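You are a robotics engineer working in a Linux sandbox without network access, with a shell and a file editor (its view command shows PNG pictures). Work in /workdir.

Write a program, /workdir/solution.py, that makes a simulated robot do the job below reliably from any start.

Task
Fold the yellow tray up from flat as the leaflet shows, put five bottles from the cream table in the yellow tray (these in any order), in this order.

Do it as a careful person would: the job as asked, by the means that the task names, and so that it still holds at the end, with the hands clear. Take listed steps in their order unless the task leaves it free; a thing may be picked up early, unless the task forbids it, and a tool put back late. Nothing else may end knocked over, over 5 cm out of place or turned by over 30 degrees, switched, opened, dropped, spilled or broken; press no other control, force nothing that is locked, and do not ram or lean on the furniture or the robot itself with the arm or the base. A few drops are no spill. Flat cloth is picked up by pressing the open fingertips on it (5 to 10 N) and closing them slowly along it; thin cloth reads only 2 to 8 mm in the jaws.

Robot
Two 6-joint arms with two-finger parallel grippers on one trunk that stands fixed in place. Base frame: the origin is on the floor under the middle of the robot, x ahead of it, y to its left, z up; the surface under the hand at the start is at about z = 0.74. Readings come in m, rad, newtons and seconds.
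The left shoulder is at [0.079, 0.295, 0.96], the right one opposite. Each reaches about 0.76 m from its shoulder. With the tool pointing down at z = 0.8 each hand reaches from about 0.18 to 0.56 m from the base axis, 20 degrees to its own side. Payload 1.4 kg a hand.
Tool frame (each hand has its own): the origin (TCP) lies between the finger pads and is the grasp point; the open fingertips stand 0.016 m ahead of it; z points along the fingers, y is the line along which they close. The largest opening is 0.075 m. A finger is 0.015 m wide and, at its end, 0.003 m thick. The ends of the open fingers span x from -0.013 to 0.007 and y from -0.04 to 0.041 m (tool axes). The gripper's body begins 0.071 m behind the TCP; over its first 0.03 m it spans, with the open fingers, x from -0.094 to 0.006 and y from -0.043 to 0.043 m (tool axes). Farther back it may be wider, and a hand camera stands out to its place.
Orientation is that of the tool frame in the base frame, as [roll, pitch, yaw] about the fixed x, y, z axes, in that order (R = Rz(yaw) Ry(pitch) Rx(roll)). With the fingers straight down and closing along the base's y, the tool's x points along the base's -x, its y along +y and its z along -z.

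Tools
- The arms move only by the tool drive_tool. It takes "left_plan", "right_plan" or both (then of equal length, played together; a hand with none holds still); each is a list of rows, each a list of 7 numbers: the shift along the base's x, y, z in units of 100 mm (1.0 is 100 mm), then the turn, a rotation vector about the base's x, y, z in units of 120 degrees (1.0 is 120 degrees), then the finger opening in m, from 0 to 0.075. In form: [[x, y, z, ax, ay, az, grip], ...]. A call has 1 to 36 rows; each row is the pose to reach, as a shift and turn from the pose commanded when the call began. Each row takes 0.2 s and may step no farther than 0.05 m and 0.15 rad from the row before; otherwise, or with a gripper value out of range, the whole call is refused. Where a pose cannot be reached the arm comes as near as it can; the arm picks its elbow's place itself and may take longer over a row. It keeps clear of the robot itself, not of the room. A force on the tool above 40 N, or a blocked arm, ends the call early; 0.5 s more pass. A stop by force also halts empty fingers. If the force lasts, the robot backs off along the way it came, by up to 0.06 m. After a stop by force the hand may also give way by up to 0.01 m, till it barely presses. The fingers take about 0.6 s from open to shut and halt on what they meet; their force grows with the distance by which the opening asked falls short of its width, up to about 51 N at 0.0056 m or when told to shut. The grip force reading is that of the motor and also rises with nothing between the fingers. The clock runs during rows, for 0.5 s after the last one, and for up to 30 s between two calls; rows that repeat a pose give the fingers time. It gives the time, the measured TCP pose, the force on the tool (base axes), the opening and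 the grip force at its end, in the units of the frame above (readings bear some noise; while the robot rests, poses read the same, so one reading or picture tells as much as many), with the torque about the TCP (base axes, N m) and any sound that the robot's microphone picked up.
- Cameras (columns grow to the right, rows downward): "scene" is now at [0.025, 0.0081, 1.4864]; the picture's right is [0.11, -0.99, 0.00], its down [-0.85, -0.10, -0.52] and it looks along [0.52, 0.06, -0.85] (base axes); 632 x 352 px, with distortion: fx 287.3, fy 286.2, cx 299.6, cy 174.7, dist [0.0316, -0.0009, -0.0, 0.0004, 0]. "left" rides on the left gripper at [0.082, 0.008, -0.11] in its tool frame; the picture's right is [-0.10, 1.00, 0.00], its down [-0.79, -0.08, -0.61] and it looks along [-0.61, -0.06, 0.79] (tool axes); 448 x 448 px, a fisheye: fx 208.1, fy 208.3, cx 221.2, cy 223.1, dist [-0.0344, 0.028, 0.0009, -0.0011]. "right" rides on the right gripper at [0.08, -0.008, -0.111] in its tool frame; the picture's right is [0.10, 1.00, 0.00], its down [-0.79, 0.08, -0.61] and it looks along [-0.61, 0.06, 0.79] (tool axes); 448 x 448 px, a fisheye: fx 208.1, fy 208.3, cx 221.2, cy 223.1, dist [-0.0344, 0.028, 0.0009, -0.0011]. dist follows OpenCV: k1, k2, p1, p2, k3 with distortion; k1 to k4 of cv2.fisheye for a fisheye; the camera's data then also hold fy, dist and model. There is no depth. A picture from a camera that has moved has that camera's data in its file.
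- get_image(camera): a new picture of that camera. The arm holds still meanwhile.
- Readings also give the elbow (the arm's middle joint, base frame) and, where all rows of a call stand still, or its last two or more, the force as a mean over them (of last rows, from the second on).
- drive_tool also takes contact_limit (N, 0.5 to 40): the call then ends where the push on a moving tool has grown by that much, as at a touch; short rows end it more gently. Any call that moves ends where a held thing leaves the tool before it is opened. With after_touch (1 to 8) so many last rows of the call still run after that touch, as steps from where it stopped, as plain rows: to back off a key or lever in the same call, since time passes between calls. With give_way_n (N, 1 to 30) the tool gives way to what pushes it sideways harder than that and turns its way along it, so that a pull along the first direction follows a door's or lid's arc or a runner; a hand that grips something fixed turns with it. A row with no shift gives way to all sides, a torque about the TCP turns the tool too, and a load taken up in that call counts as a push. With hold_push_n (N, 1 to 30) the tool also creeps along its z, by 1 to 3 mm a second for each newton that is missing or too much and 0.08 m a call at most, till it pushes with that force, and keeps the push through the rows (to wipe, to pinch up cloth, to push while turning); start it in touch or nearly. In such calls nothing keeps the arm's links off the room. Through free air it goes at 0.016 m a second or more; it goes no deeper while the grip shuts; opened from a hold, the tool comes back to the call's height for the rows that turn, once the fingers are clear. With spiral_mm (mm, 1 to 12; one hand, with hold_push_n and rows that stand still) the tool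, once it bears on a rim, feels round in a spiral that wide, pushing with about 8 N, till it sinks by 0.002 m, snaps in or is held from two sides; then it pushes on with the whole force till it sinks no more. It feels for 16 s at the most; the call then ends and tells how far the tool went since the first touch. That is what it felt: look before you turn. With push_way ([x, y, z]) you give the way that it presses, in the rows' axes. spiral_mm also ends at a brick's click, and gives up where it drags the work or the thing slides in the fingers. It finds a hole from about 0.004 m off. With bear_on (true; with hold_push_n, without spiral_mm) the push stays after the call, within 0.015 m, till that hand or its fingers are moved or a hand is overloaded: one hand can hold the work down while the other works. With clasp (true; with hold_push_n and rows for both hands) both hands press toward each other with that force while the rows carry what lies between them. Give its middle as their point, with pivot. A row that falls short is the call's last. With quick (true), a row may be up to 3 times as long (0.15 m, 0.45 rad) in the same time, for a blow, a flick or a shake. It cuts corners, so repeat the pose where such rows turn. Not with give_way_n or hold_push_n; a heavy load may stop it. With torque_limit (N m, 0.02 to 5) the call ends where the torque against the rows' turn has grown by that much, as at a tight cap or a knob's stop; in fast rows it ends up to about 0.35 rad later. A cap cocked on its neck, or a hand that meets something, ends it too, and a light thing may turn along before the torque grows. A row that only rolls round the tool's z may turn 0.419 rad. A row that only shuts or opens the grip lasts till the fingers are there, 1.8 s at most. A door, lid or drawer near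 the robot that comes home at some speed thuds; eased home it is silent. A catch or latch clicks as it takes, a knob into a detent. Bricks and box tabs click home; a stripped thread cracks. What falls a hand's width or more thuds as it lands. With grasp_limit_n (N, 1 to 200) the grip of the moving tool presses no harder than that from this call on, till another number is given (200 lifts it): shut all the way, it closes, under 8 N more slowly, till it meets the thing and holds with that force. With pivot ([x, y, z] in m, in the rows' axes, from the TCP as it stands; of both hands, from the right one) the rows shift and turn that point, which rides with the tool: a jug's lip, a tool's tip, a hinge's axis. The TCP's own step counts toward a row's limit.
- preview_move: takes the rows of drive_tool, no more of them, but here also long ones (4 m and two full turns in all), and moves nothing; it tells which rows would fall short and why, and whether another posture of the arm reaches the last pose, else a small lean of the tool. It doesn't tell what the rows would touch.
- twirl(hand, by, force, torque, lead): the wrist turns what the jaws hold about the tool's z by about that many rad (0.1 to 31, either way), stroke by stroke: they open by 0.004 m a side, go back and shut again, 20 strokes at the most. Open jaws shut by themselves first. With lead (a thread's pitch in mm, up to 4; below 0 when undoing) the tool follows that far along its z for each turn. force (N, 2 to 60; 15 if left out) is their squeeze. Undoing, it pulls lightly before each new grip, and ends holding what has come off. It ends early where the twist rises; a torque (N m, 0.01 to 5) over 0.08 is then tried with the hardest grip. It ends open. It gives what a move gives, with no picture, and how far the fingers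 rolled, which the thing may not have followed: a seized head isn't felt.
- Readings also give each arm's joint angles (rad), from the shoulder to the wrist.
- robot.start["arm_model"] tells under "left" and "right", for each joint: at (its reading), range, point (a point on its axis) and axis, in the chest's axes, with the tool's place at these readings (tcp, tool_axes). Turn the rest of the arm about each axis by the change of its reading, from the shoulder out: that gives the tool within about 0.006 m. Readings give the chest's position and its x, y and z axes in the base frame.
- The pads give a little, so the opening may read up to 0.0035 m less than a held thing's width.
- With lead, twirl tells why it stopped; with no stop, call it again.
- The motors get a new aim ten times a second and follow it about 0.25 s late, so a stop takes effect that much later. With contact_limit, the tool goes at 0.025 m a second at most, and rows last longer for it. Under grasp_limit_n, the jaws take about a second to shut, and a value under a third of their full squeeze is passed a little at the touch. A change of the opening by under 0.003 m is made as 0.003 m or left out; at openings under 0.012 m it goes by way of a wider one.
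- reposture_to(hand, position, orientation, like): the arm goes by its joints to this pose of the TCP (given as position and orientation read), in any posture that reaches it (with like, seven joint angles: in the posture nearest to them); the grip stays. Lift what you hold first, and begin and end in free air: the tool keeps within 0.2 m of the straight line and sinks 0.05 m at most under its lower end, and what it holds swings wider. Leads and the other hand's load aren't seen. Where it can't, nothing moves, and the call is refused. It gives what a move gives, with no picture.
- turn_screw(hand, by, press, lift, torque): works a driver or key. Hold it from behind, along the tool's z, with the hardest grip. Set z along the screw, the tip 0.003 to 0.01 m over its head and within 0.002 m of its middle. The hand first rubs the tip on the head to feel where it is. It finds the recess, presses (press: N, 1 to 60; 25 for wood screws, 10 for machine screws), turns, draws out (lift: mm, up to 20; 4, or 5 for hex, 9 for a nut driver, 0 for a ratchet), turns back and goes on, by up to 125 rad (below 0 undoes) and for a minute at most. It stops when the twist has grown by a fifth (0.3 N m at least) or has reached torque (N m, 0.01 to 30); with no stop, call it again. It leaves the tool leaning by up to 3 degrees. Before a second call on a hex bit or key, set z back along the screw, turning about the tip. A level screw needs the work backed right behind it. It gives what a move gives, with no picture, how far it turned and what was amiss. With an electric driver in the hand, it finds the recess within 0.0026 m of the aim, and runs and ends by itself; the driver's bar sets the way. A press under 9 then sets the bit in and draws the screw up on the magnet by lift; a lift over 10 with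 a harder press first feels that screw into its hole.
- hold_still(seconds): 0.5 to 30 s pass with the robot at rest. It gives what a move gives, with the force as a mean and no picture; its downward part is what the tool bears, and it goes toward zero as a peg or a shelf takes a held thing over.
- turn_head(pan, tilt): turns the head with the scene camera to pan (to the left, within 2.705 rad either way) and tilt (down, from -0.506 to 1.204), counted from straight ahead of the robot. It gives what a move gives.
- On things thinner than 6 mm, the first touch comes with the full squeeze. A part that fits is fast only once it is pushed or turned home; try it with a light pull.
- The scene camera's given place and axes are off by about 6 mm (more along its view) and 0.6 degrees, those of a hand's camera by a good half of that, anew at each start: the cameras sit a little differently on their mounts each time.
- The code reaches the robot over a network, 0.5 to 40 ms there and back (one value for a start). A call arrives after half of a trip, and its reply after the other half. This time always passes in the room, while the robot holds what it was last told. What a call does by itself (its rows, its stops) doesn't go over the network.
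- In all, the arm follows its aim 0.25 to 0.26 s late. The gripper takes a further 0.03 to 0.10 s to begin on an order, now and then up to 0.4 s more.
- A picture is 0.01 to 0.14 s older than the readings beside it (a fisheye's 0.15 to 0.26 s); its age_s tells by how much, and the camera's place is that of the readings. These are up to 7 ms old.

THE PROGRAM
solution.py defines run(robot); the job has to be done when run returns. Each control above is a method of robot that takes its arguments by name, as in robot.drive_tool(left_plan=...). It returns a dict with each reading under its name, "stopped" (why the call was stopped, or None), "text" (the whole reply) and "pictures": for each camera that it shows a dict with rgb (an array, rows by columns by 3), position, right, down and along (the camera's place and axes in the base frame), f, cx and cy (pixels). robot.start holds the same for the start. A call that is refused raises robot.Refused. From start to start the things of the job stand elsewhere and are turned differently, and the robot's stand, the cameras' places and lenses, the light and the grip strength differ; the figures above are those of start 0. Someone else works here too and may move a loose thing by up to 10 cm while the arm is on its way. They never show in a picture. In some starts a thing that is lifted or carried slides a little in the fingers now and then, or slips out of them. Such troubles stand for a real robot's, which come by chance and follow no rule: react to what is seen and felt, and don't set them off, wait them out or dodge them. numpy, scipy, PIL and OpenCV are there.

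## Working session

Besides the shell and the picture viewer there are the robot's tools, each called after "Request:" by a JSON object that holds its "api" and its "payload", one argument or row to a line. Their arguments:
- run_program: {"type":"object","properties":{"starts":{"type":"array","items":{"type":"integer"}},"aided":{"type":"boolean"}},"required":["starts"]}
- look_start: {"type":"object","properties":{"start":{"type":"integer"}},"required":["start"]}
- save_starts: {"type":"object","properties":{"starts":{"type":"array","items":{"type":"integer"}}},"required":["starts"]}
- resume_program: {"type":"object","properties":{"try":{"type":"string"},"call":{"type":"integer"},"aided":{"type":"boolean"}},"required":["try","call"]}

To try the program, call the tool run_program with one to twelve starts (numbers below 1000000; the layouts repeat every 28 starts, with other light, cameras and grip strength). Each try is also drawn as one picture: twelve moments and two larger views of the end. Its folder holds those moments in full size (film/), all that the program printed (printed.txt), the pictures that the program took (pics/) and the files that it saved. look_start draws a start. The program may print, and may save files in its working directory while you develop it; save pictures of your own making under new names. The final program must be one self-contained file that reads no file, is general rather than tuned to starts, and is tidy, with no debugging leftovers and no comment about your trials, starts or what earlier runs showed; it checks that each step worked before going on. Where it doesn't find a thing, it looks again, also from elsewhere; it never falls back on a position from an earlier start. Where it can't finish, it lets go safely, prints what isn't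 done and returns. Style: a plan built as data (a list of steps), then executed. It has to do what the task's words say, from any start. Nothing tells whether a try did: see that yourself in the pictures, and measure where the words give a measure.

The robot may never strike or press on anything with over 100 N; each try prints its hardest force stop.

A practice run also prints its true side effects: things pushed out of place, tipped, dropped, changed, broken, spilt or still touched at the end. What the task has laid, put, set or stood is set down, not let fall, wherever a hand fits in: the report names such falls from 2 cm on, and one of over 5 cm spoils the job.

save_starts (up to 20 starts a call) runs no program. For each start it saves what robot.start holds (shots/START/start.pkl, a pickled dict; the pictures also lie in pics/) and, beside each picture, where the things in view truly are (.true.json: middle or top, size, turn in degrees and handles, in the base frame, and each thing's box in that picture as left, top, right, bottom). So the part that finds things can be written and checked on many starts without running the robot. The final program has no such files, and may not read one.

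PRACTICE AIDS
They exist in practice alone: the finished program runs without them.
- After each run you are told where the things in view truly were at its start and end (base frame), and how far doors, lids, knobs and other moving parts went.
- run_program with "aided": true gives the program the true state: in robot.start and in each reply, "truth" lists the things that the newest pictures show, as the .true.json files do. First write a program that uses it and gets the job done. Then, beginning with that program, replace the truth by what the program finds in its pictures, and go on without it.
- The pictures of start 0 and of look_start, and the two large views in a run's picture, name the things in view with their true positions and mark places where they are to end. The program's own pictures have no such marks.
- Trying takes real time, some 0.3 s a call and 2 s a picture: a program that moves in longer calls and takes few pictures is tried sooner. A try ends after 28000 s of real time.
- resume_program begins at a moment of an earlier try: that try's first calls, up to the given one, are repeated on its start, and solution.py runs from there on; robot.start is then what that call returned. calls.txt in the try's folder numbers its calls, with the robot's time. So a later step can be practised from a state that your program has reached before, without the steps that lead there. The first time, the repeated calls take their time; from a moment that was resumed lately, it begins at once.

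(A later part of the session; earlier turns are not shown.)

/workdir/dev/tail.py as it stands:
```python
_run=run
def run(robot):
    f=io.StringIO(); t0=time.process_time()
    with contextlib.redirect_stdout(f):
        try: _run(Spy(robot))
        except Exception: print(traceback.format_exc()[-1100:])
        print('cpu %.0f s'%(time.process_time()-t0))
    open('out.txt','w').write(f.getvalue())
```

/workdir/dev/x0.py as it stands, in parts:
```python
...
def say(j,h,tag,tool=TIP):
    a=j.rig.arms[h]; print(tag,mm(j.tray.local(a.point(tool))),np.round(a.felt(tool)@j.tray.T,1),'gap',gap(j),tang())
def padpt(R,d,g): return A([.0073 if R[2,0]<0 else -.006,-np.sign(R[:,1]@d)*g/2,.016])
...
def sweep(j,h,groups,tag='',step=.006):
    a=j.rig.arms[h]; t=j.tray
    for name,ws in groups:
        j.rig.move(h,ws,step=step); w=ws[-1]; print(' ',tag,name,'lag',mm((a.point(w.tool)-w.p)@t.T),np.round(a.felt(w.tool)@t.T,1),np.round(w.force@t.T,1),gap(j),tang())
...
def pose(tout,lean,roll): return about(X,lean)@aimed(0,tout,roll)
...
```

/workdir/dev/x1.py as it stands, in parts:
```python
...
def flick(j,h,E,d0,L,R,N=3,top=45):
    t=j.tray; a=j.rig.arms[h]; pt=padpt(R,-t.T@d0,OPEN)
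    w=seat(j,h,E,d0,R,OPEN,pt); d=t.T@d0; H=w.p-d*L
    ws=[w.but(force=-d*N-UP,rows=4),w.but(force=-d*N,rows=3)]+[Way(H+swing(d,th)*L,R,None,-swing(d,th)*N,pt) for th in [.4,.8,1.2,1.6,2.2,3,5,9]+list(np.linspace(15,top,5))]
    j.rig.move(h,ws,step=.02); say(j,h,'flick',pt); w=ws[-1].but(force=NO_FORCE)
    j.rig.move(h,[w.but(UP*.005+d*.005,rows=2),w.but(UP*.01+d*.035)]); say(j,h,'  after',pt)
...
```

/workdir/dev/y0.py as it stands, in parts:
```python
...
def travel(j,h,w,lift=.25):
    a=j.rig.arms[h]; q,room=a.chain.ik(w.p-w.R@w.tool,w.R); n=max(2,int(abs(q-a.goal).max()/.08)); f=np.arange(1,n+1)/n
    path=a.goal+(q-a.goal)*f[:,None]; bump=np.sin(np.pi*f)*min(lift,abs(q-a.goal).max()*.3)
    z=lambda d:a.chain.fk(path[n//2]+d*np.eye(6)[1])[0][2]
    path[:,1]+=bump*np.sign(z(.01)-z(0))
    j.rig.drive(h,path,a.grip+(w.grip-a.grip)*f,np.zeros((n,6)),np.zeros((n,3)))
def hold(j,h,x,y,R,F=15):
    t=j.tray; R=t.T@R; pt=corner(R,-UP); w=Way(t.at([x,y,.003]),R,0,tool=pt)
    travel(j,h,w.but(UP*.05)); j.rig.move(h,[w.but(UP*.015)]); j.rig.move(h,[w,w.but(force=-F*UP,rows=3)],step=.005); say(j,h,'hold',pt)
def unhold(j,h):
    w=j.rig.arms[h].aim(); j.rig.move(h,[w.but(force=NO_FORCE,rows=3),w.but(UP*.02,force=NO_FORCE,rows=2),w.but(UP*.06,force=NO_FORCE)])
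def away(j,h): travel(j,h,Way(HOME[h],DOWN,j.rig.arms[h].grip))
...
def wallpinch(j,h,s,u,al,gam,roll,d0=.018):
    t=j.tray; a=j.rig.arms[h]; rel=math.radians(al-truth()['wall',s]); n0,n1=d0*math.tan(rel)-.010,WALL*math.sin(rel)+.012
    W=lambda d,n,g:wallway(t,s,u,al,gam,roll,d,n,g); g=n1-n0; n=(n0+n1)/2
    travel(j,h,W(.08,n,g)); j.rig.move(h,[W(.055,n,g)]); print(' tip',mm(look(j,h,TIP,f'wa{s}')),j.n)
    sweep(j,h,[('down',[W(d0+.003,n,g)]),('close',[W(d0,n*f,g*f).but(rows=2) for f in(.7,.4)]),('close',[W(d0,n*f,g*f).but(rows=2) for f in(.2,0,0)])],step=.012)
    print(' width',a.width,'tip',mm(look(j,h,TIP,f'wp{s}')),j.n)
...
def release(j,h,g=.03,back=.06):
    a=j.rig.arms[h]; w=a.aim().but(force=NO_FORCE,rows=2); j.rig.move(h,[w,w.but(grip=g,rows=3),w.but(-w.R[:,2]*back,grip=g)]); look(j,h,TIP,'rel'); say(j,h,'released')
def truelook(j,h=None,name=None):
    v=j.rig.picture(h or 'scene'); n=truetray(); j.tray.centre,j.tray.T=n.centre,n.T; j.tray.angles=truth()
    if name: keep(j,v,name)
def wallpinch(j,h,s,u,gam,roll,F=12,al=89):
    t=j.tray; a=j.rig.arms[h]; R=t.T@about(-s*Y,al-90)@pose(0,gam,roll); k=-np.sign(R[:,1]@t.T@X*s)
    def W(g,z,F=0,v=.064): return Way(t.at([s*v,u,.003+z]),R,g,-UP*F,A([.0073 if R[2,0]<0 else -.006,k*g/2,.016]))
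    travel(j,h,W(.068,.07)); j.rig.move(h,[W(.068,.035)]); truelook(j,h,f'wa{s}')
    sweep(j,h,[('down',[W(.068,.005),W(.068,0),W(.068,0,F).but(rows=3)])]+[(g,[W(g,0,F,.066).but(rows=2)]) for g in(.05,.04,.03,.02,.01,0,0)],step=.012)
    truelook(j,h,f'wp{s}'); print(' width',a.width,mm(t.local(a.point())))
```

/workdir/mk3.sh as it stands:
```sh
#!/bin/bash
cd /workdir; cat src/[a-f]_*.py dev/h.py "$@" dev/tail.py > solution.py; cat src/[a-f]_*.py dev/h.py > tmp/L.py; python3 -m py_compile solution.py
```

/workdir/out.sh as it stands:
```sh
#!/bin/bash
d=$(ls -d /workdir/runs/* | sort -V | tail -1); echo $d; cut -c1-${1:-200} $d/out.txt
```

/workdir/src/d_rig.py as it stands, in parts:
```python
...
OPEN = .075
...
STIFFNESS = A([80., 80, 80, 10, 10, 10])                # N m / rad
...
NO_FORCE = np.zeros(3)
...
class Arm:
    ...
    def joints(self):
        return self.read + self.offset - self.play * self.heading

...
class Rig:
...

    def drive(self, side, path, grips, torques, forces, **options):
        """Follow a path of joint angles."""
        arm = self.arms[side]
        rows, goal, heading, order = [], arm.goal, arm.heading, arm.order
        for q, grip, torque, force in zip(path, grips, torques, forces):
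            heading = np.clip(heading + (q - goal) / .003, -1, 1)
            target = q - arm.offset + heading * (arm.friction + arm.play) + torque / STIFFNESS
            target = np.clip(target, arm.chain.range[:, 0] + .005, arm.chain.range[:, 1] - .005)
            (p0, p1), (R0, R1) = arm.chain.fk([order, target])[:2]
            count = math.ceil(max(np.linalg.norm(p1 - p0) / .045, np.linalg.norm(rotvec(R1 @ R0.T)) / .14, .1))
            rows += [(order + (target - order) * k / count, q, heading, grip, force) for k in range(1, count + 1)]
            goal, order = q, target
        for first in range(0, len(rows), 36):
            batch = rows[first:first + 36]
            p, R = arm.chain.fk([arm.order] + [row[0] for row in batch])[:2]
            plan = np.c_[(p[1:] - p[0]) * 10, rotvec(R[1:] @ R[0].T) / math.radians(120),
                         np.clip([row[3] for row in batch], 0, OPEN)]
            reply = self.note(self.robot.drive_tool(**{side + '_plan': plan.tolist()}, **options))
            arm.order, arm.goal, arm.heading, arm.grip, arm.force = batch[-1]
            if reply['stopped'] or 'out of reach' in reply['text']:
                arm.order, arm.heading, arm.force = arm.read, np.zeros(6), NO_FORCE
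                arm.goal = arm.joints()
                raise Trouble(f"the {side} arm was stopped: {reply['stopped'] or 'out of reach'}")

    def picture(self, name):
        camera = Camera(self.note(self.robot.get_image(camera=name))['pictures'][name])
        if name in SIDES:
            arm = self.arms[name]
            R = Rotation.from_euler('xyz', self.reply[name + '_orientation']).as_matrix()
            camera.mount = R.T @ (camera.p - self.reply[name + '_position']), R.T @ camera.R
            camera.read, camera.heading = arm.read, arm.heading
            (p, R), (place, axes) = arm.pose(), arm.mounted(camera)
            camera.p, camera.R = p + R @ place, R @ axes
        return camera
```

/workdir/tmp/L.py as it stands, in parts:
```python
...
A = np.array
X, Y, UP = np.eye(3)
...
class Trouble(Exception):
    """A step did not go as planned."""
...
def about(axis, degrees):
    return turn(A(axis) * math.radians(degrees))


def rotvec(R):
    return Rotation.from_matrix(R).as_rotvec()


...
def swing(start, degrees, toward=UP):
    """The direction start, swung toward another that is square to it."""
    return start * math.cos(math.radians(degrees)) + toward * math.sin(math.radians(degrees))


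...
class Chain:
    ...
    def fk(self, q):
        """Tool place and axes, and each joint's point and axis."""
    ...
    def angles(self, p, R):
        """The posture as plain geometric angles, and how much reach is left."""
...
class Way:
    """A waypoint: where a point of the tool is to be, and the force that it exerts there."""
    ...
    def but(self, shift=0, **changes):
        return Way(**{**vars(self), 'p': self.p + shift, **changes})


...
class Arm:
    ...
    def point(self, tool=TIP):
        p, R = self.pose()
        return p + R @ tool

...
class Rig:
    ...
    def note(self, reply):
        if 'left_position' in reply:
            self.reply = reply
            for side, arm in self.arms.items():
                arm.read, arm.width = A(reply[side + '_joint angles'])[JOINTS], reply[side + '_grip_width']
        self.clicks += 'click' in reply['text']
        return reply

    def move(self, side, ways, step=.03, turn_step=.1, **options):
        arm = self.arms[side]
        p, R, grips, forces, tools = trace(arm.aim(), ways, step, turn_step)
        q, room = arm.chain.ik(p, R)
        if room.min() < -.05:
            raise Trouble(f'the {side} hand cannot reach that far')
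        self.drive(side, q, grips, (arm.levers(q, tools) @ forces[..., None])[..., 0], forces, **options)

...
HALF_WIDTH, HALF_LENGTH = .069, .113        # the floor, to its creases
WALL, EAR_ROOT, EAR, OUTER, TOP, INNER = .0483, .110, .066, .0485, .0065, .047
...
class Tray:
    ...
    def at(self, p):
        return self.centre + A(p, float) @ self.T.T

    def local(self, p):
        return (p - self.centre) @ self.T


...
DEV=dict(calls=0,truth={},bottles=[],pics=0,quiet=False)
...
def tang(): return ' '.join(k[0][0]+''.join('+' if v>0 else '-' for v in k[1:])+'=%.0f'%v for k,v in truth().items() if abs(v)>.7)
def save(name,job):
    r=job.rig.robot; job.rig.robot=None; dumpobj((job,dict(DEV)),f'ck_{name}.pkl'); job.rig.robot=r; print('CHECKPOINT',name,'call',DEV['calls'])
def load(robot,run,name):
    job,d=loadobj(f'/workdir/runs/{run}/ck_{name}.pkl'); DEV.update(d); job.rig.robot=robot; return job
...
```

```bash
cd /workdir
cat >> dev/y0.py <<'E'
def earswing(j,h,s,e,tout,top,lean=22,wait=20,holder=None):
    t=j.tray; a=j.rig.arms[h]; d=e*Y; t0=np.clip(tout,0,15)
    flick(j,h,A([s*.086,e*.176,0]),d,EAR,t.T@pose(t0,-e*8,0)); truelook(j,h)
    th0=t.angles['ear',s,e]; H=A([s*.092,e*EAR_ROOT,.0015]); psi=90-lean; g=.05; m0=min(.012,EAR*math.sin(math.radians(th0))-.007)
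    def wp(th):
        f=(th-th0)/(psi-th0); R=t.T@pose(t0+(tout-t0)*f,-e*lean,0); pt=padpt(R,-t.T@d,g); pt[0]=0
        return Way(t.at(H+swing(d,th)*EAR-swing(d,psi)*(m0+(.030-m0)*f)+swing(d,psi-90)*.0015),R,g,tool=pt)
    w=wp(th0); sweep(j,h,[('pre',[w.but(t.T@d*.012+UP*.015),w.but(t.T@d*.008)]),('up',[wp(th) for th in np.linspace(th0,psi,6)])])
    w=wp(psi); w=Way(w.p-t.T@swing(d,psi-90)*.0015,w.R,.0005,rows=5); j.rig.move(h,[w,w.but(rows=3)]); say(j,h,'pinch')
    if holder: unhold(j,holder); away(j,holder)
    truelook(j,h,'earpinch'); p0=t.local(a.point()); R=a.pose()[1]; HW=A([s*HALF_WIDTH,p0[1],.0015])
    def sp(th,F=3): Q=about(-s*Y,th); return Way(t.at(HW+Q@(p0-HW)),t.T@Q@t.T.T@R,0,-UP*F)
    sweep(j,h,[(th,[sp(th-10),sp(th)]) for th in list(range(20,top-5,20))+[top]],'swing',.02); j.rig.note(j.rig.robot.hold_still(seconds=wait)); truelook(j,h,'eartop'); print(tang(),DEV['truth']['']['tilt'])
    rest=.62*(top-10); j.rig.move(h,[sp(th) for th in np.linspace(top,rest,4)]); release(j,h,.04); truelook(j)
E
sed -i 's/look(j,h,TIP,.rel.); say(j,h,.released.)/truelook(j,h,"rel"); say(j,h,"released")/' dev/y0.py
cat > dev/y1.py <<'E'
def run(robot):
    j=load(robot,'054_start19','far'); t=j.tray; truelook(j)
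    away(j,'left'); hold(j,'right',-.05,-.07,pose(15,10,0),15)
    earswing(j,'left',-1,1,35,70,holder='right'); save('near',j)
    away(j,'left'); wallpinch(j,'right',-1,-.06,20,90); save('held',j)
E
./mk3.sh dev/x0.py dev/x1.py dev/y0.py dev/y1.py
```

```text
(no output)
```

Request:
{"api": "resume_program", "payload": {
  "try": "054_start19",
  "call": 89,
  "aided": true
}}

```text
start 19: the program ran to its end; ended at 224 s after 38 calls; force stops 0; side effects: stall tray is still touched; stall tray back is still touched; picture: runs/055_start19/film.png
truly, at the start (base frame, m): yellow tray middle [0.431, 0.049, 0.741], turned 98.0 degrees; bottle middle [0.46, 0.326, 0.778], turned -20.0 degrees; yellow tray inside top [0.427, 0.049, 0.743], turned 98.0 degrees; bottle middle [0.596, 0.3, 0.778], turned 58.0 degrees; bottle middle [0.374, -0.218, 0.778], turned 150.0 degrees; bottle middle [0.341, 0.332, 0.778], turned -94.0 degrees; bottle middle [0.428, -0.296, 0.778], turned -58.0 degrees; yellow tray left back ear middle [0.359, -0.103, 0.741], turned to 0.0 degrees (shut 90.0, open 0.0); yellow tray right back ear middle [0.321, 0.176, 0.741], turned to 0.0 degrees (shut 90.0, open 0.0); yellow tray right wall top middle [0.408, 0.212, 0.741], turned to 0.0 degrees (shut 90.0, open 0.0); yellow tray right inner wall middle [0.405, 0.239, 0.741], turned to 0.0 degrees (shut 90.0, open 0.0); yellow tray right outer wall middle [0.412, 0.185, 0.741], turned to 0.0 degrees (shut 90.0, open 0.0); yellow tray back wall middle [0.338, 0.036, 0.741], turned to 0.0 degrees (shut 90.0, open 0.0); yellow tray left outer wall middle [0.449, -0.087, 0.741], turned to 0.0 degrees (shut 90.0, open 0.0); yellow tray left wall top middle [0.453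, -0.114, 0.741], turned to 0.0 degrees (shut 90.0, open 0.0); yellow tray left inner wall middle [0.457, -0.141, 0.741], turned to 0.0 degrees (shut 90.0, open 0.0)
truly, at the end (base frame, m): yellow tray middle [0.491, 0.041, 0.742], turned 107.0 degrees; bottle middle [0.46, 0.326, 0.778], turned -20.0 degrees; yellow tray inside top [0.487, 0.04, 0.743], turned 107.0 degrees; bottle middle [0.596, 0.3, 0.778], turned 58.0 degrees; bottle middle [0.374, -0.218, 0.778], turned 150.0 degrees; bottle middle [0.341, 0.332, 0.778], turned -94.0 degrees; bottle middle [0.428, -0.296, 0.778], turned -58.0 degrees; yellow tray back wall middle [0.416, 0.018, 0.764], turned to 66.7 degrees (shut 90.0, open 0.0); yellow tray left back ear middle [0.457, -0.116, 0.763], turned to 0.8 degrees (shut 90.0, open 0.0); yellow tray left outer wall middle [0.531, -0.091, 0.742], turned to 1.0 degrees (shut 90.0, open 0.0); yellow tray left wall top middle [0.538, -0.117, 0.743], turned to 0.8 degrees (shut 90.0, open 0.0); yellow tray left inner wall middle [0.546, -0.143, 0.744], turned to 0.0 degrees (shut 90.0, open 0.0); yellow tray front wall middle [0.562, 0.062, 0.765], turned to 79.4 degrees (shut 90.0, open 0.0); yellow tray left front ear middle [0.602, -0.073, 0.764], turned to -1.1 degrees (shut 90.0, open 0.0); yellow tray right back ear middle [0.394, 0.152, 0.77], turned to 36.6 degrees (shut 90.0, open 0.0); yellow tray right outer wall middle [0.452, 0.172, 0.742], turned to 0.2 degrees (shut 90.0, open 0.0)
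truly, parts that move: yellow tray left back ear turns from 90 (shut) to 0 (open) degrees: 0 at the start, 0 to 1.1 on the way, 0.8 at the end; yellow tray right back ear turns from 90 (shut) to 0 (open) degrees: 0 at the start, 0 to 70.3 on the way, 36.6 at the end; yellow tray right wall top turns from 90 (shut) to 0 (open) degrees: 0 at the start, 0 to 2.9 on the way, 0 at the end; yellow tray right inner wall turns from 90 (shut) to 0 (open) degrees: 0 at the start, 0 to 1.4 on the way, 0.9 at the end; yellow tray right outer wall turns from 90 (shut) to 0 (open) degrees: 0 at the start, -3.8 to 1.8 on the way, 0.2 at the end; yellow tray back wall turns from 90 (shut) to 0 (open) degrees: 0 at the start, 0 to 68.4 on the way, 66.7 at the end; yellow tray left outer wall turns from 90 (shut) to 0 (open) degrees: 0 at the start, 0 to 1 on the way, 1 at the end; yellow tray left wall top turns from 90 (shut) to 0 (open) degrees: 0 at the start, 0 to 0.9 on the way, 0.8 at the end
```

```bash
cd /workdir && ./out.sh 220
```

```text
/workdir/runs/055_start19
hold [-52.2 -70.2   1.8] [  0.   -0.  -14.5] gap 341 w+=83 w-=1 e++=4 i+=1 e+-=-1 e--=1 t-=1
  land [-81.2 180.2   5.8] [0.  0.1 0.6] 130 127
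  land [-84.1 181.9   0.2] [ 0.3 -0.2 -2.2] 125 128
flick [-85.9 156.7  45.3] [-0.1 -2.  -0.8] gap 107 w+=83 e++=4 e-+=49 i+=1 e+-=-1 e--=1 t-=1
  after [-83.7 190.8  58.1] [ 0.2 -0.1 -1.4] gap 143 w+=83 e++=4 e-+=20 i+=1 e+-=-1 e--=1 t-=1
   pre lag [-1.4 -0.3 -3.3] [-0.2  0.9  2.3] [0. 0. 0.] 168 w+=83 e++=4 e-+=20 i+=1 e+-=-1 e--=1 t-=1
   up lag [-0.6  4.8 -3.2] [-0.9 -0.2  1.6] [0. 0. 0.] 126 w+=83 e++=4 e-+=64 i+=1 e+-=-1 e--=1 t-=1
pinch [-92.9 122.5  33.4] [-2.2  2.6  5.4] gap 161 w+=83 e++=4 e-+=69 i+=1 e+-=-1 e--=1 t-=1
  swing 20 lag [-0.5  2.3 -3.2] [-0.4  0.2 -1.6] [ 0.  0. -3.] 389 w+=82 w-=19 e++=4 e-+=69 i+=1 e+-=-1 e--=1 t-=1
  swing 40 lag [-0.1  2.2 -4.6] [ 0.   0.1 -1. ] [ 0.  0. -3.] 388 w+=82 w-=39 e++=4 e-+=69 i+=1 e+-=-1 e--=1 t-=1
  swing 60 lag [ 3.   1.2 -5.3] [-0.1  0.  -1.4] [ 0.  0. -3.] 402 w+=82 w-=58 e++=4 e-+=68 i+=1 e+-=-1 e--=1 t-=1
  swing 70 lag [ 2.6  1.6 -5.3] [-0.  -0.2 -1.6] [ 0.  0. -3.] 411 w+=80 w-=68 e++=1 e-+=68 i+=1 e+-=-1 e--=1 t-=1
w+=80 w-=68 e++=1 e-+=68 i+=1 e+-=-1 e--=1 t-=1 0
released [-76.5 156.   97.1] [-0.2 -0.8 -1.3] gap 395 w+=79 w-=37 e++=4 e-+=37 i+=1 e+-=-1 e--=1 t-=1
CHECKPOINT near call 118
   down lag [-3.   0.4 -1.9] [  0.2  -0.1 -12.3] [  0.   0. -12.] 308 w+=79 w-=37 e++=4 e-+=37 i+=1 e+-=-1 e--=1 t-=1
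   0.05 lag [-5.4  1.  -2.7] [  0.1  -0.3 -11.4] [  0.   0. -12.] 307 w+=79 w-=37 e++=4 e-+=37 i+=1 e+-=-1 e--=1 t-=1
   0.04 lag [-7.   2.  -2.7] [  0.5  -0.4 -12.5] [  0.   0. -12.] 306 w+=79 w-=40 e++=4 e-+=37 i+=1 e+-=-1 e--=1 t-=1
   0.03 lag [-9.3  1.6 -2.4] [  0.6  -0.4 -12.4] [  0.   0. -12.] 306 w+=79 w-=51 e++=4 e-+=37 i+=1 e+-=-1 e--=1 o-=1 t-=1
   note: 127 ['stopped in row 2 (right hand): the held thing left the tool; the commanded pose is now the measured one']
ion.py", line 925, in wallpinch
    sweep(j,h,[('down',[W(.068,.005),W(.068,0),W(.068,0,F).but(rows=3)])]+[(g,[W(g,0,F,.066).but(rows=2)]) for g in(.05,.04,.03,.02,.01,0,0)],step=.012)
    ~~~~~^^^^^^^^^^^^^^^^^^^^^^^^^^^^^^^^^^^^^^^^^^^^^^^^^^^^^^^^^^^^^^^^^^^^^^^^^^^^^^^^^^^^^^^^^^^^^^^^^^^^^^^^^^^^^^^^^^^^^^^^^^^^^^^^^^^^^^^^^^^^^^^
  File "solution.py", line 683, in sweep
    j.rig.move(h,ws,step=step); w=ws[-1]; print(' ',tag,name,'lag',mm((a.point(w.tool)-w.p)@t.T),np.round(a.felt(w.tool)@t.T,1),np.round(w.force@t.T,1),gap(j),tang())
    ~~~~~~~~~~^^^^^^^^^^^^^^^^
  File "solution.py", line 326, in move
    self.drive(side, q, grips, (arm.levers(q, tools) @ forces[..., None])[..., 0], forces, **options)
    ~~~~~~~~~~^^^^^^^^^^^^^^^^^^^^^^^^^^^^^^^^^^^^^^^^^^^^^^^^^^^^^^^^^^^^^^^^^^^^^^^^^^^^^^^^^^^^^^^
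  File "solution.py", line 350, in drive
    raise Trouble(f"the {side} arm was stopped: {reply['stopped'] or 'out of reach'}")
<run_path>.Trouble: the right arm was stopped: stopped in row 2 (right hand): the held thing left the tool; the commanded pose is now the measured one

cpu 1 s
```

```bash
cd /workdir && python3 - <<'E'
s=open('src/d_rig.py').read()
old=s[s.index("        rows, goal, heading, order = [], arm.goal"):s.index("    def picture(self, name):")]
new='''        steps, lapses = list(zip(path, grips, torques, forces)), 0
        while steps:
            rows, goal, heading, order = [], arm.goal, arm.heading, arm.order
            for index, (q, grip, torque, force) in enumerate(steps):
                heading = np.clip(heading + (q - goal) / .003, -1, 1)
                target = q - arm.offset + heading * (arm.friction + arm.play) + torque / STIFFNESS
                target = np.clip(target, arm.chain.range[:, 0] + .005, arm.chain.range[:, 1] - .005)
                (p0, p1), (R0, R1) = arm.chain.fk([order, target])[:2]
                count = math.ceil(max(np.linalg.norm(p1 - p0) / .045, np.linalg.norm(rotvec(R1 @ R0.T)) / .14, .1))
                if len(rows) + count > 36:
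                    break
                rows += [(order + (target - order) * k / count, q, heading, grip, force, index) for k in range(1, count + 1)]
                goal, order = q, target
            p, R = arm.chain.fk([arm.order] + [row[0] for row in rows])[:2]
            plan = np.c_[(p[1:] - p[0]) * 10, rotvec(R[1:] @ R[0].T) / math.radians(120),
                         np.clip([row[3] for row in rows], 0, OPEN)]
            reply = self.note(self.robot.drive_tool(**{side + '_plan': plan.tolist()}, **options))
            stop = reply['stopped'] or ('out of reach' if 'out of reach' in reply['text'] else None)
            where = re.search(r'row (\\d+)', stop or '')
            arm.order, arm.goal, arm.heading, arm.grip, arm.force, index = rows[min(int(where[1]), len(rows)) - 1 if where else -1]
            steps = steps[index + (not stop):]
            if stop:
                arm.order, arm.force, lapses = arm.read, NO_FORCE, lapses + 1
                arm.goal = arm.joints()
                if 'left the tool' not in stop or carrying or lapses > 5:
                    raise Trouble(f'the {side} arm was stopped: {stop}')

'''
s=s.replace(old,new).replace("def drive(self, side, path, grips, torques, forces, **options):","def drive(self, side, path, grips, torques, forces, carrying=False, **options):")
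open('src/d_rig.py','w').write(s)
E
cat >> dev/y0.py <<'E'
def fingerpt(R,d,g,x=0):
    """tip of the finger that lies toward d"""
    return A([x,np.sign(R[:,1]@d)*g/2,.016])
def earfold(j,h,s,e,lean,roll,gf=.012,z=.030,r=.044):
    t=j.tray; a=j.rig.arms[h]; R=t.T@pose(0,-e*lean,roll); Rl=t.T.T@R; th=t.angles['wall',s]; ph0=t.angles['ear',s,e]
    H=A([s*(HALF_WIDTH+.035/math.tan(math.radians(th))),e*EAR_ROOT,z])
    # the finger's outline at the height of the ear's top
    depth=(.047-z); k=np.sign(Rl[:,1]@(-s*X)); O=A([[x,k*y,.016-dz] for dz in(0,depth) for x in(.0073,-.006-.93*dz) for y in(0,.0014+.25*dz)]); O=(O-A([0,0,.016]))@Rl.T
    def wp(ph,g=OPEN,extra=0):
        d=swing(e*Y,ph,-s*X); n=swing(e*Y,ph+90,-s*X); p=H+d*r-n*((O@n).max()+.0015+extra)
        return Way(t.at(p),R,g,tool=fingerpt(Rl,-s*X,g))
    w=wp(ph0,OPEN,.012); travel(j,h,w.but(UP*.05)); j.rig.move(h,[w],step=.015)
    sweep(j,h,[(b,[wp(ph) for ph in np.linspace(a0,b,5)]) for a0,b in((ph0,60),(70,100),(105,140))],step=.012)
    w=Way(t.at([s*(HALF_WIDTH+.0015-gf/2+.002),e*(EAR_ROOT-r+.004),z]),R,gf,rows=5); sweep(j,h,[('pinch',[w,w.but(rows=3)])]); truelook(j,h,f'earp{s}{e}')
    w2=wp(120); j.rig.move(h,[w2.but(rows=4),wp(100).but(UP*.01),wp(100).but(UP*.05)],step=.015); truelook(j,h,f'ear{s}{e}'); say(j,h,'done')
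E
cat > dev/y1.py <<'E'
def run(robot):
    j=load(robot,'055_start19','near'); t=j.tray; truelook(j)
    away(j,'left'); wallpinch(j,'right',-1,-.07,20,90); save('held',j)
    earfold(j,'left',1,1,15,90); earfold(j,'left',-1,1,15,90); save('ears',j)
E
./mk3.sh dev/x0.py dev/x1.py dev/y0.py dev/y1.py
```

```text
(no output)
```

Request:
{"api": "resume_program", "payload": {
  "try": "055_start19",
  "call": 118,
  "aided": true
}}

```text
start 19: the program ran to its end; ended at 249 s after 27 calls; force stops 0; side effects: stall tray is still touched; stall tray back is still touched; picture: runs/056_start19/film.png
truly, at the start (base frame, m): yellow tray middle [0.431, 0.049, 0.741], turned 98.0 degrees; bottle middle [0.46, 0.326, 0.778], turned -20.0 degrees; yellow tray inside top [0.427, 0.049, 0.743], turned 98.0 degrees; bottle middle [0.596, 0.3, 0.778], turned 58.0 degrees; bottle middle [0.374, -0.218, 0.778], turned 150.0 degrees; bottle middle [0.341, 0.332, 0.778], turned -94.0 degrees; bottle middle [0.428, -0.296, 0.778], turned -58.0 degrees; yellow tray left back ear middle [0.359, -0.103, 0.741], turned to 0.0 degrees (shut 90.0, open 0.0); yellow tray right back ear middle [0.321, 0.176, 0.741], turned to 0.0 degrees (shut 90.0, open 0.0); yellow tray right wall top middle [0.408, 0.212, 0.741], turned to 0.0 degrees (shut 90.0, open 0.0); yellow tray right inner wall middle [0.405, 0.239, 0.741], turned to 0.0 degrees (shut 90.0, open 0.0); yellow tray right outer wall middle [0.412, 0.185, 0.741], turned to 0.0 degrees (shut 90.0, open 0.0); yellow tray back wall middle [0.338, 0.036, 0.741], turned to 0.0 degrees (shut 90.0, open 0.0); yellow tray left outer wall middle [0.449, -0.087, 0.741], turned to 0.0 degrees (shut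 90.0, open 0.0); yellow tray left wall top middle [0.453, -0.114, 0.741], turned to 0.0 degrees (shut 90.0, open 0.0); yellow tray left inner wall middle [0.457, -0.141, 0.741], turned to 0.0 degrees (shut 90.0, open 0.0)
truly, at the end (base frame, m): yellow tray middle [0.495, 0.042, 0.741], turned 107.0 degrees; bottle middle [0.564, 0.288, 0.778], turned 73.0 degrees; yellow tray inside top [0.491, 0.041, 0.743], turned 107.0 degrees; bottle middle [0.341, 0.332, 0.778], turned -94.0 degrees; bottle middle [0.374, -0.218, 0.778], turned 150.0 degrees; bottle middle [0.46, 0.326, 0.778], turned -20.0 degrees; yellow tray back wall middle [0.428, 0.022, 0.766], turned to 88.8 degrees (shut 90.0, open 0.0); yellow tray left back ear middle [0.47, -0.112, 0.764], turned to 0.8 degrees (shut 90.0, open 0.0); yellow tray left outer wall middle [0.535, -0.089, 0.742], turned to 0.4 degrees (shut 90.0, open 0.0); yellow tray left wall top middle [0.543, -0.115, 0.742], turned to 0.8 degrees (shut 90.0, open 0.0); yellow tray right front ear middle [0.505, 0.159, 0.77], turned to 93.3 degrees (shut 90.0, open 0.0); yellow tray left inner wall middle [0.551, -0.141, 0.743], turned to 0.1 degrees (shut 90.0, open 0.0); yellow tray front wall middle [0.566, 0.064, 0.765], turned to 77.7 degrees (shut 90.0, open 0.0); yellow tray left front ear middle [0.607, -0.07, 0.764], turned to -1.1 degrees (shut 90.0, open 0.0); yellow tray right outer wall middle [0.455, 0.174, 0.742], turned to 0.2 degrees (shut 90.0, open 0.0); yellow tray right back ear middle [0.406, 0.156, 0.765], turned to 36.6 degrees (shut 90.0, open 0.0)
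truly, parts that move: yellow tray left back ear turns from 90 (shut) to 0 (open) degrees: 0 at the start, 0 to 1.1 on the way, 0.8 at the end; yellow tray right back ear turns from 90 (shut) to 0 (open) degrees: 0 at the start, 0 to 70.3 on the way, 36.6 at the end; yellow tray right wall top turns from 90 (shut) to 0 (open) degrees: 0 at the start, 0 to 0 on the way, 0 at the end; yellow tray right inner wall turns from 90 (shut) to 0 (open) degrees: 0 at the start, 0 to 0.9 on the way, 0.8 at the end; yellow tray right outer wall turns from 90 (shut) to 0 (open) degrees: 0 at the start, 0 to 0.3 on the way, 0.2 at the end; yellow tray back wall turns from 90 (shut) to 0 (open) degrees: 0 at the start, 0 to 88.8 on the way, 88.8 at the end; yellow tray left outer wall turns from 90 (shut) to 0 (open) degrees: 0 at the start, 0 to 0.7 on the way, 0.4 at the end; yellow tray left wall top turns from 90 (shut) to 0 (open) degrees: 0 at the start, 0 to 0.9 on the way, 0.8 at the end
```

```bash
cd /workdir && ./out.sh 220
```

```text
/workdir/runs/056_start19
   down lag [-2.9  1.1 -1.9] [  0.1  -0.2 -12. ] [  0.   0. -12.] 316 w+=79 w-=37 e++=4 e-+=37 i+=1 e+-=-1 e--=1 t-=1
   0.05 lag [-4.   0.8 -3. ] [  0.2  -0.1 -12.2] [  0.   0. -12.] 315 w+=79 w-=37 e++=4 e-+=37 i+=1 e+-=-1 e--=1 t-=1
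   0.04 lag [-6.4  1.6 -2.7] [  0.2  -0.3 -11.6] [  0.   0. -12.] 314 w+=79 w-=39 e++=4 e-+=37 i+=1 e+-=-1 e--=1 t-=1
   note: 127 ['stopped in row 2 (right hand): the held thing left the tool; the commanded pose is now the measured one']
   0.03 lag [-8.4  2.4 -3. ] [  0.3  -0.6 -11.4] [  0.   0. -12.] 315 w+=79 w-=53 e++=4 e-+=37 i+=1 e+-=-1 e--=1 t-=1
   note: 129 ['stopped in row 2 (right hand): the held thing left the tool; the commanded pose is now the measured one']
   0.02 lag [-7.1  3.1 -2.7] [  0.3  -0.6 -11.8] [  0.   0. -12.] 313 w+=79 w-=66 e++=4 e-+=37 i+=1 e+-=-1 e--=1 t-=1
   note: 131 ['stopped in row 2 (right hand): the held thing left the tool; the commanded pose is now the measured one']
   0.01 lag [-4.6  4.1 -1.8] [  0.3  -0.5 -12.4] [  0.   0. -12.] 310 w+=79 w-=77 e++=4 e-+=37 i+=1 e+-=-1 e--=1 t-=1
   0 lag [-5.1  3.3 -1.8] [  0.2  -0.6 -11. ] [  0.   0. -12.] 311 w+=79 w-=88 e++=4 e-+=37 i+=1 e+-=-1 e--=1 t-=1
   0 lag [-5.4  3.2 -2.3] [  0.2  -0.6 -11.2] [  0.   0. -12.] 311 w+=79 w-=88 e++=4 e-+=37 i+=1 e+-=-1 e--=1 t-=1
 width 0.002 [-72.  -61.8   3.3]
CHECKPOINT held call 135
   60 lag [13.8 -3.   4.4] [-1.7  1.   2.6] [0. 0. 0.] 135 w+=83 w-=89 e++=47 e-+=37 i+=1 e+-=-1 e--=1 t-=1
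   100 lag [ 4.7  1.7 -1.1] [-0.6  0.3  3.6] [0. 0. 0.] 104 w+=82 w-=89 e++=114 e-+=37 i+=1 e+-=-1 e--=1 t-=1
   140 lag [3.3 1.3 1.1] [-0.2 -0.4  1.6] [0. 0. 0.] 92 w+=79 w-=89 e++=153 e-+=37 i+=1 e+-=-1 e--=1 t-=1
   pinch lag [-4.9  3.3 -7.5] [ 0.1 -0.5  1.8] [0. 0. 0.] 74 w+=85 w-=89 e++=170 e-+=37 i+=1 e+-=-1 e--=1 t-=1
done [ 68.5 107.   77.6] [-0.8  1.6  3.9] gap 110 w+=78 w-=89 e++=93 e-+=37 i+=1 e+-=-1 e--=1 t-=1
   note: 145 ['left hand out of reach, approached as far as the arm can: row 3 (row 3: joint 6 at its end (1 is at the shoulder); short by 0.027 m and 0.052 rad)']
Traceback (most recent call last):
  File "solution.py", line 970, in run
    try: _run(Spy(robot))
         ~~~~^^^^^^^^^^^^
  File "solution.py", line 965, in run
    earfold(j,'left',1,1,15,90); earfold(j,'left',-1,1,15,90); save('ears',j)
                                 ~~~~~~~^^^^^^^^^^^^^^^^^^^^^
  File "solution.py", line 958, in earfold
    w=wp(ph0,OPEN,.012); travel(j,h,w.but(UP*.05)); j.rig.move(h,[w],step=.015)
                         ~~~~~~^^^^^^^^^^^^^^^^^^^
  File "solution.py", line 881, in travel
    j.rig.drive(h,path,a.grip+(w.grip-a.grip)*f,np.zeros((n,6)),np.zeros((n,3)))
    ~~~~~~~~~~~^^^^^^^^^^^^^^^^^^^^^^^^^^^^^^^^^^^^^^^^^^^^^^^^^^^^^^^^^^^^^^^^^
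  File "solution.py", line 356, in drive
    raise Trouble(f'the {side} arm was stopped: {stop}')
<run_path>.Trouble: the left arm was stopped: out of reach

cpu 0 s
```

```bash
cd /workdir; ls; wc -l src/* dev/*; cat mk3.sh out.sh
```

```text
__pycache__
dev
mk.sh
mk2.sh
mk3.sh
out.sh
pics
runs
shots
solution.py
src
start0
tmp
    64 src/a_math.py
    89 src/b_kin.py
    68 src/c_cam.py
   147 src/d_rig.py
   188 src/e_tray.py
    18 src/f_room.py
    27 dev/cam0.py
    16 dev/e1.py
    27 dev/e10.py
    13 dev/e11.py
    24 dev/e12.py
    10 dev/e13.py
    16 dev/e14.py
    17 dev/e15.py
    15 dev/e16.py
    11 dev/e17.py
    11 dev/e18.py
    27 dev/e19.py
    27 dev/e2.py
    17 dev/e20.py
     7 dev/e21.py
    11 dev/e22.py
    27 dev/e3.py
    24 dev/e4.py
    27 dev/e5.py
    24 dev/e6.py
    26 dev/e7.py
    18 dev/e8.py
    18 dev/e9.py
    37 dev/fit0.py
    51 dev/h.py
   121 dev/lib0.py
   128 dev/lib1.py
    87 dev/lib2.py
    19 dev/mont.py
     8 dev/quiet.py
     8 dev/tail.py
    10 dev/tips.py
    23 dev/tops.py
    67 dev/tray0.py
   136 dev/x0.py
    59 dev/x1.py
     4 dev/x2.py
    22 dev/x3.py
    23 dev/x4.py
     5 dev/x5.py
   141 dev/y0.py
     4 dev/y1.py
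  1967 total
#!/bin/bash
cd /workdir; cat src/[a-f]_*.py dev/h.py "$@" dev/tail.py > solution.py; cat src/[a-f]_*.py dev/h.py > tmp/L.py; python3 -m py_compile solution.py
#!/bin/bash
d=$(ls -d /workdir/runs/* | sort -V | tail -1); echo $d; cut -c1-${1:-200} $d/out.txt
```

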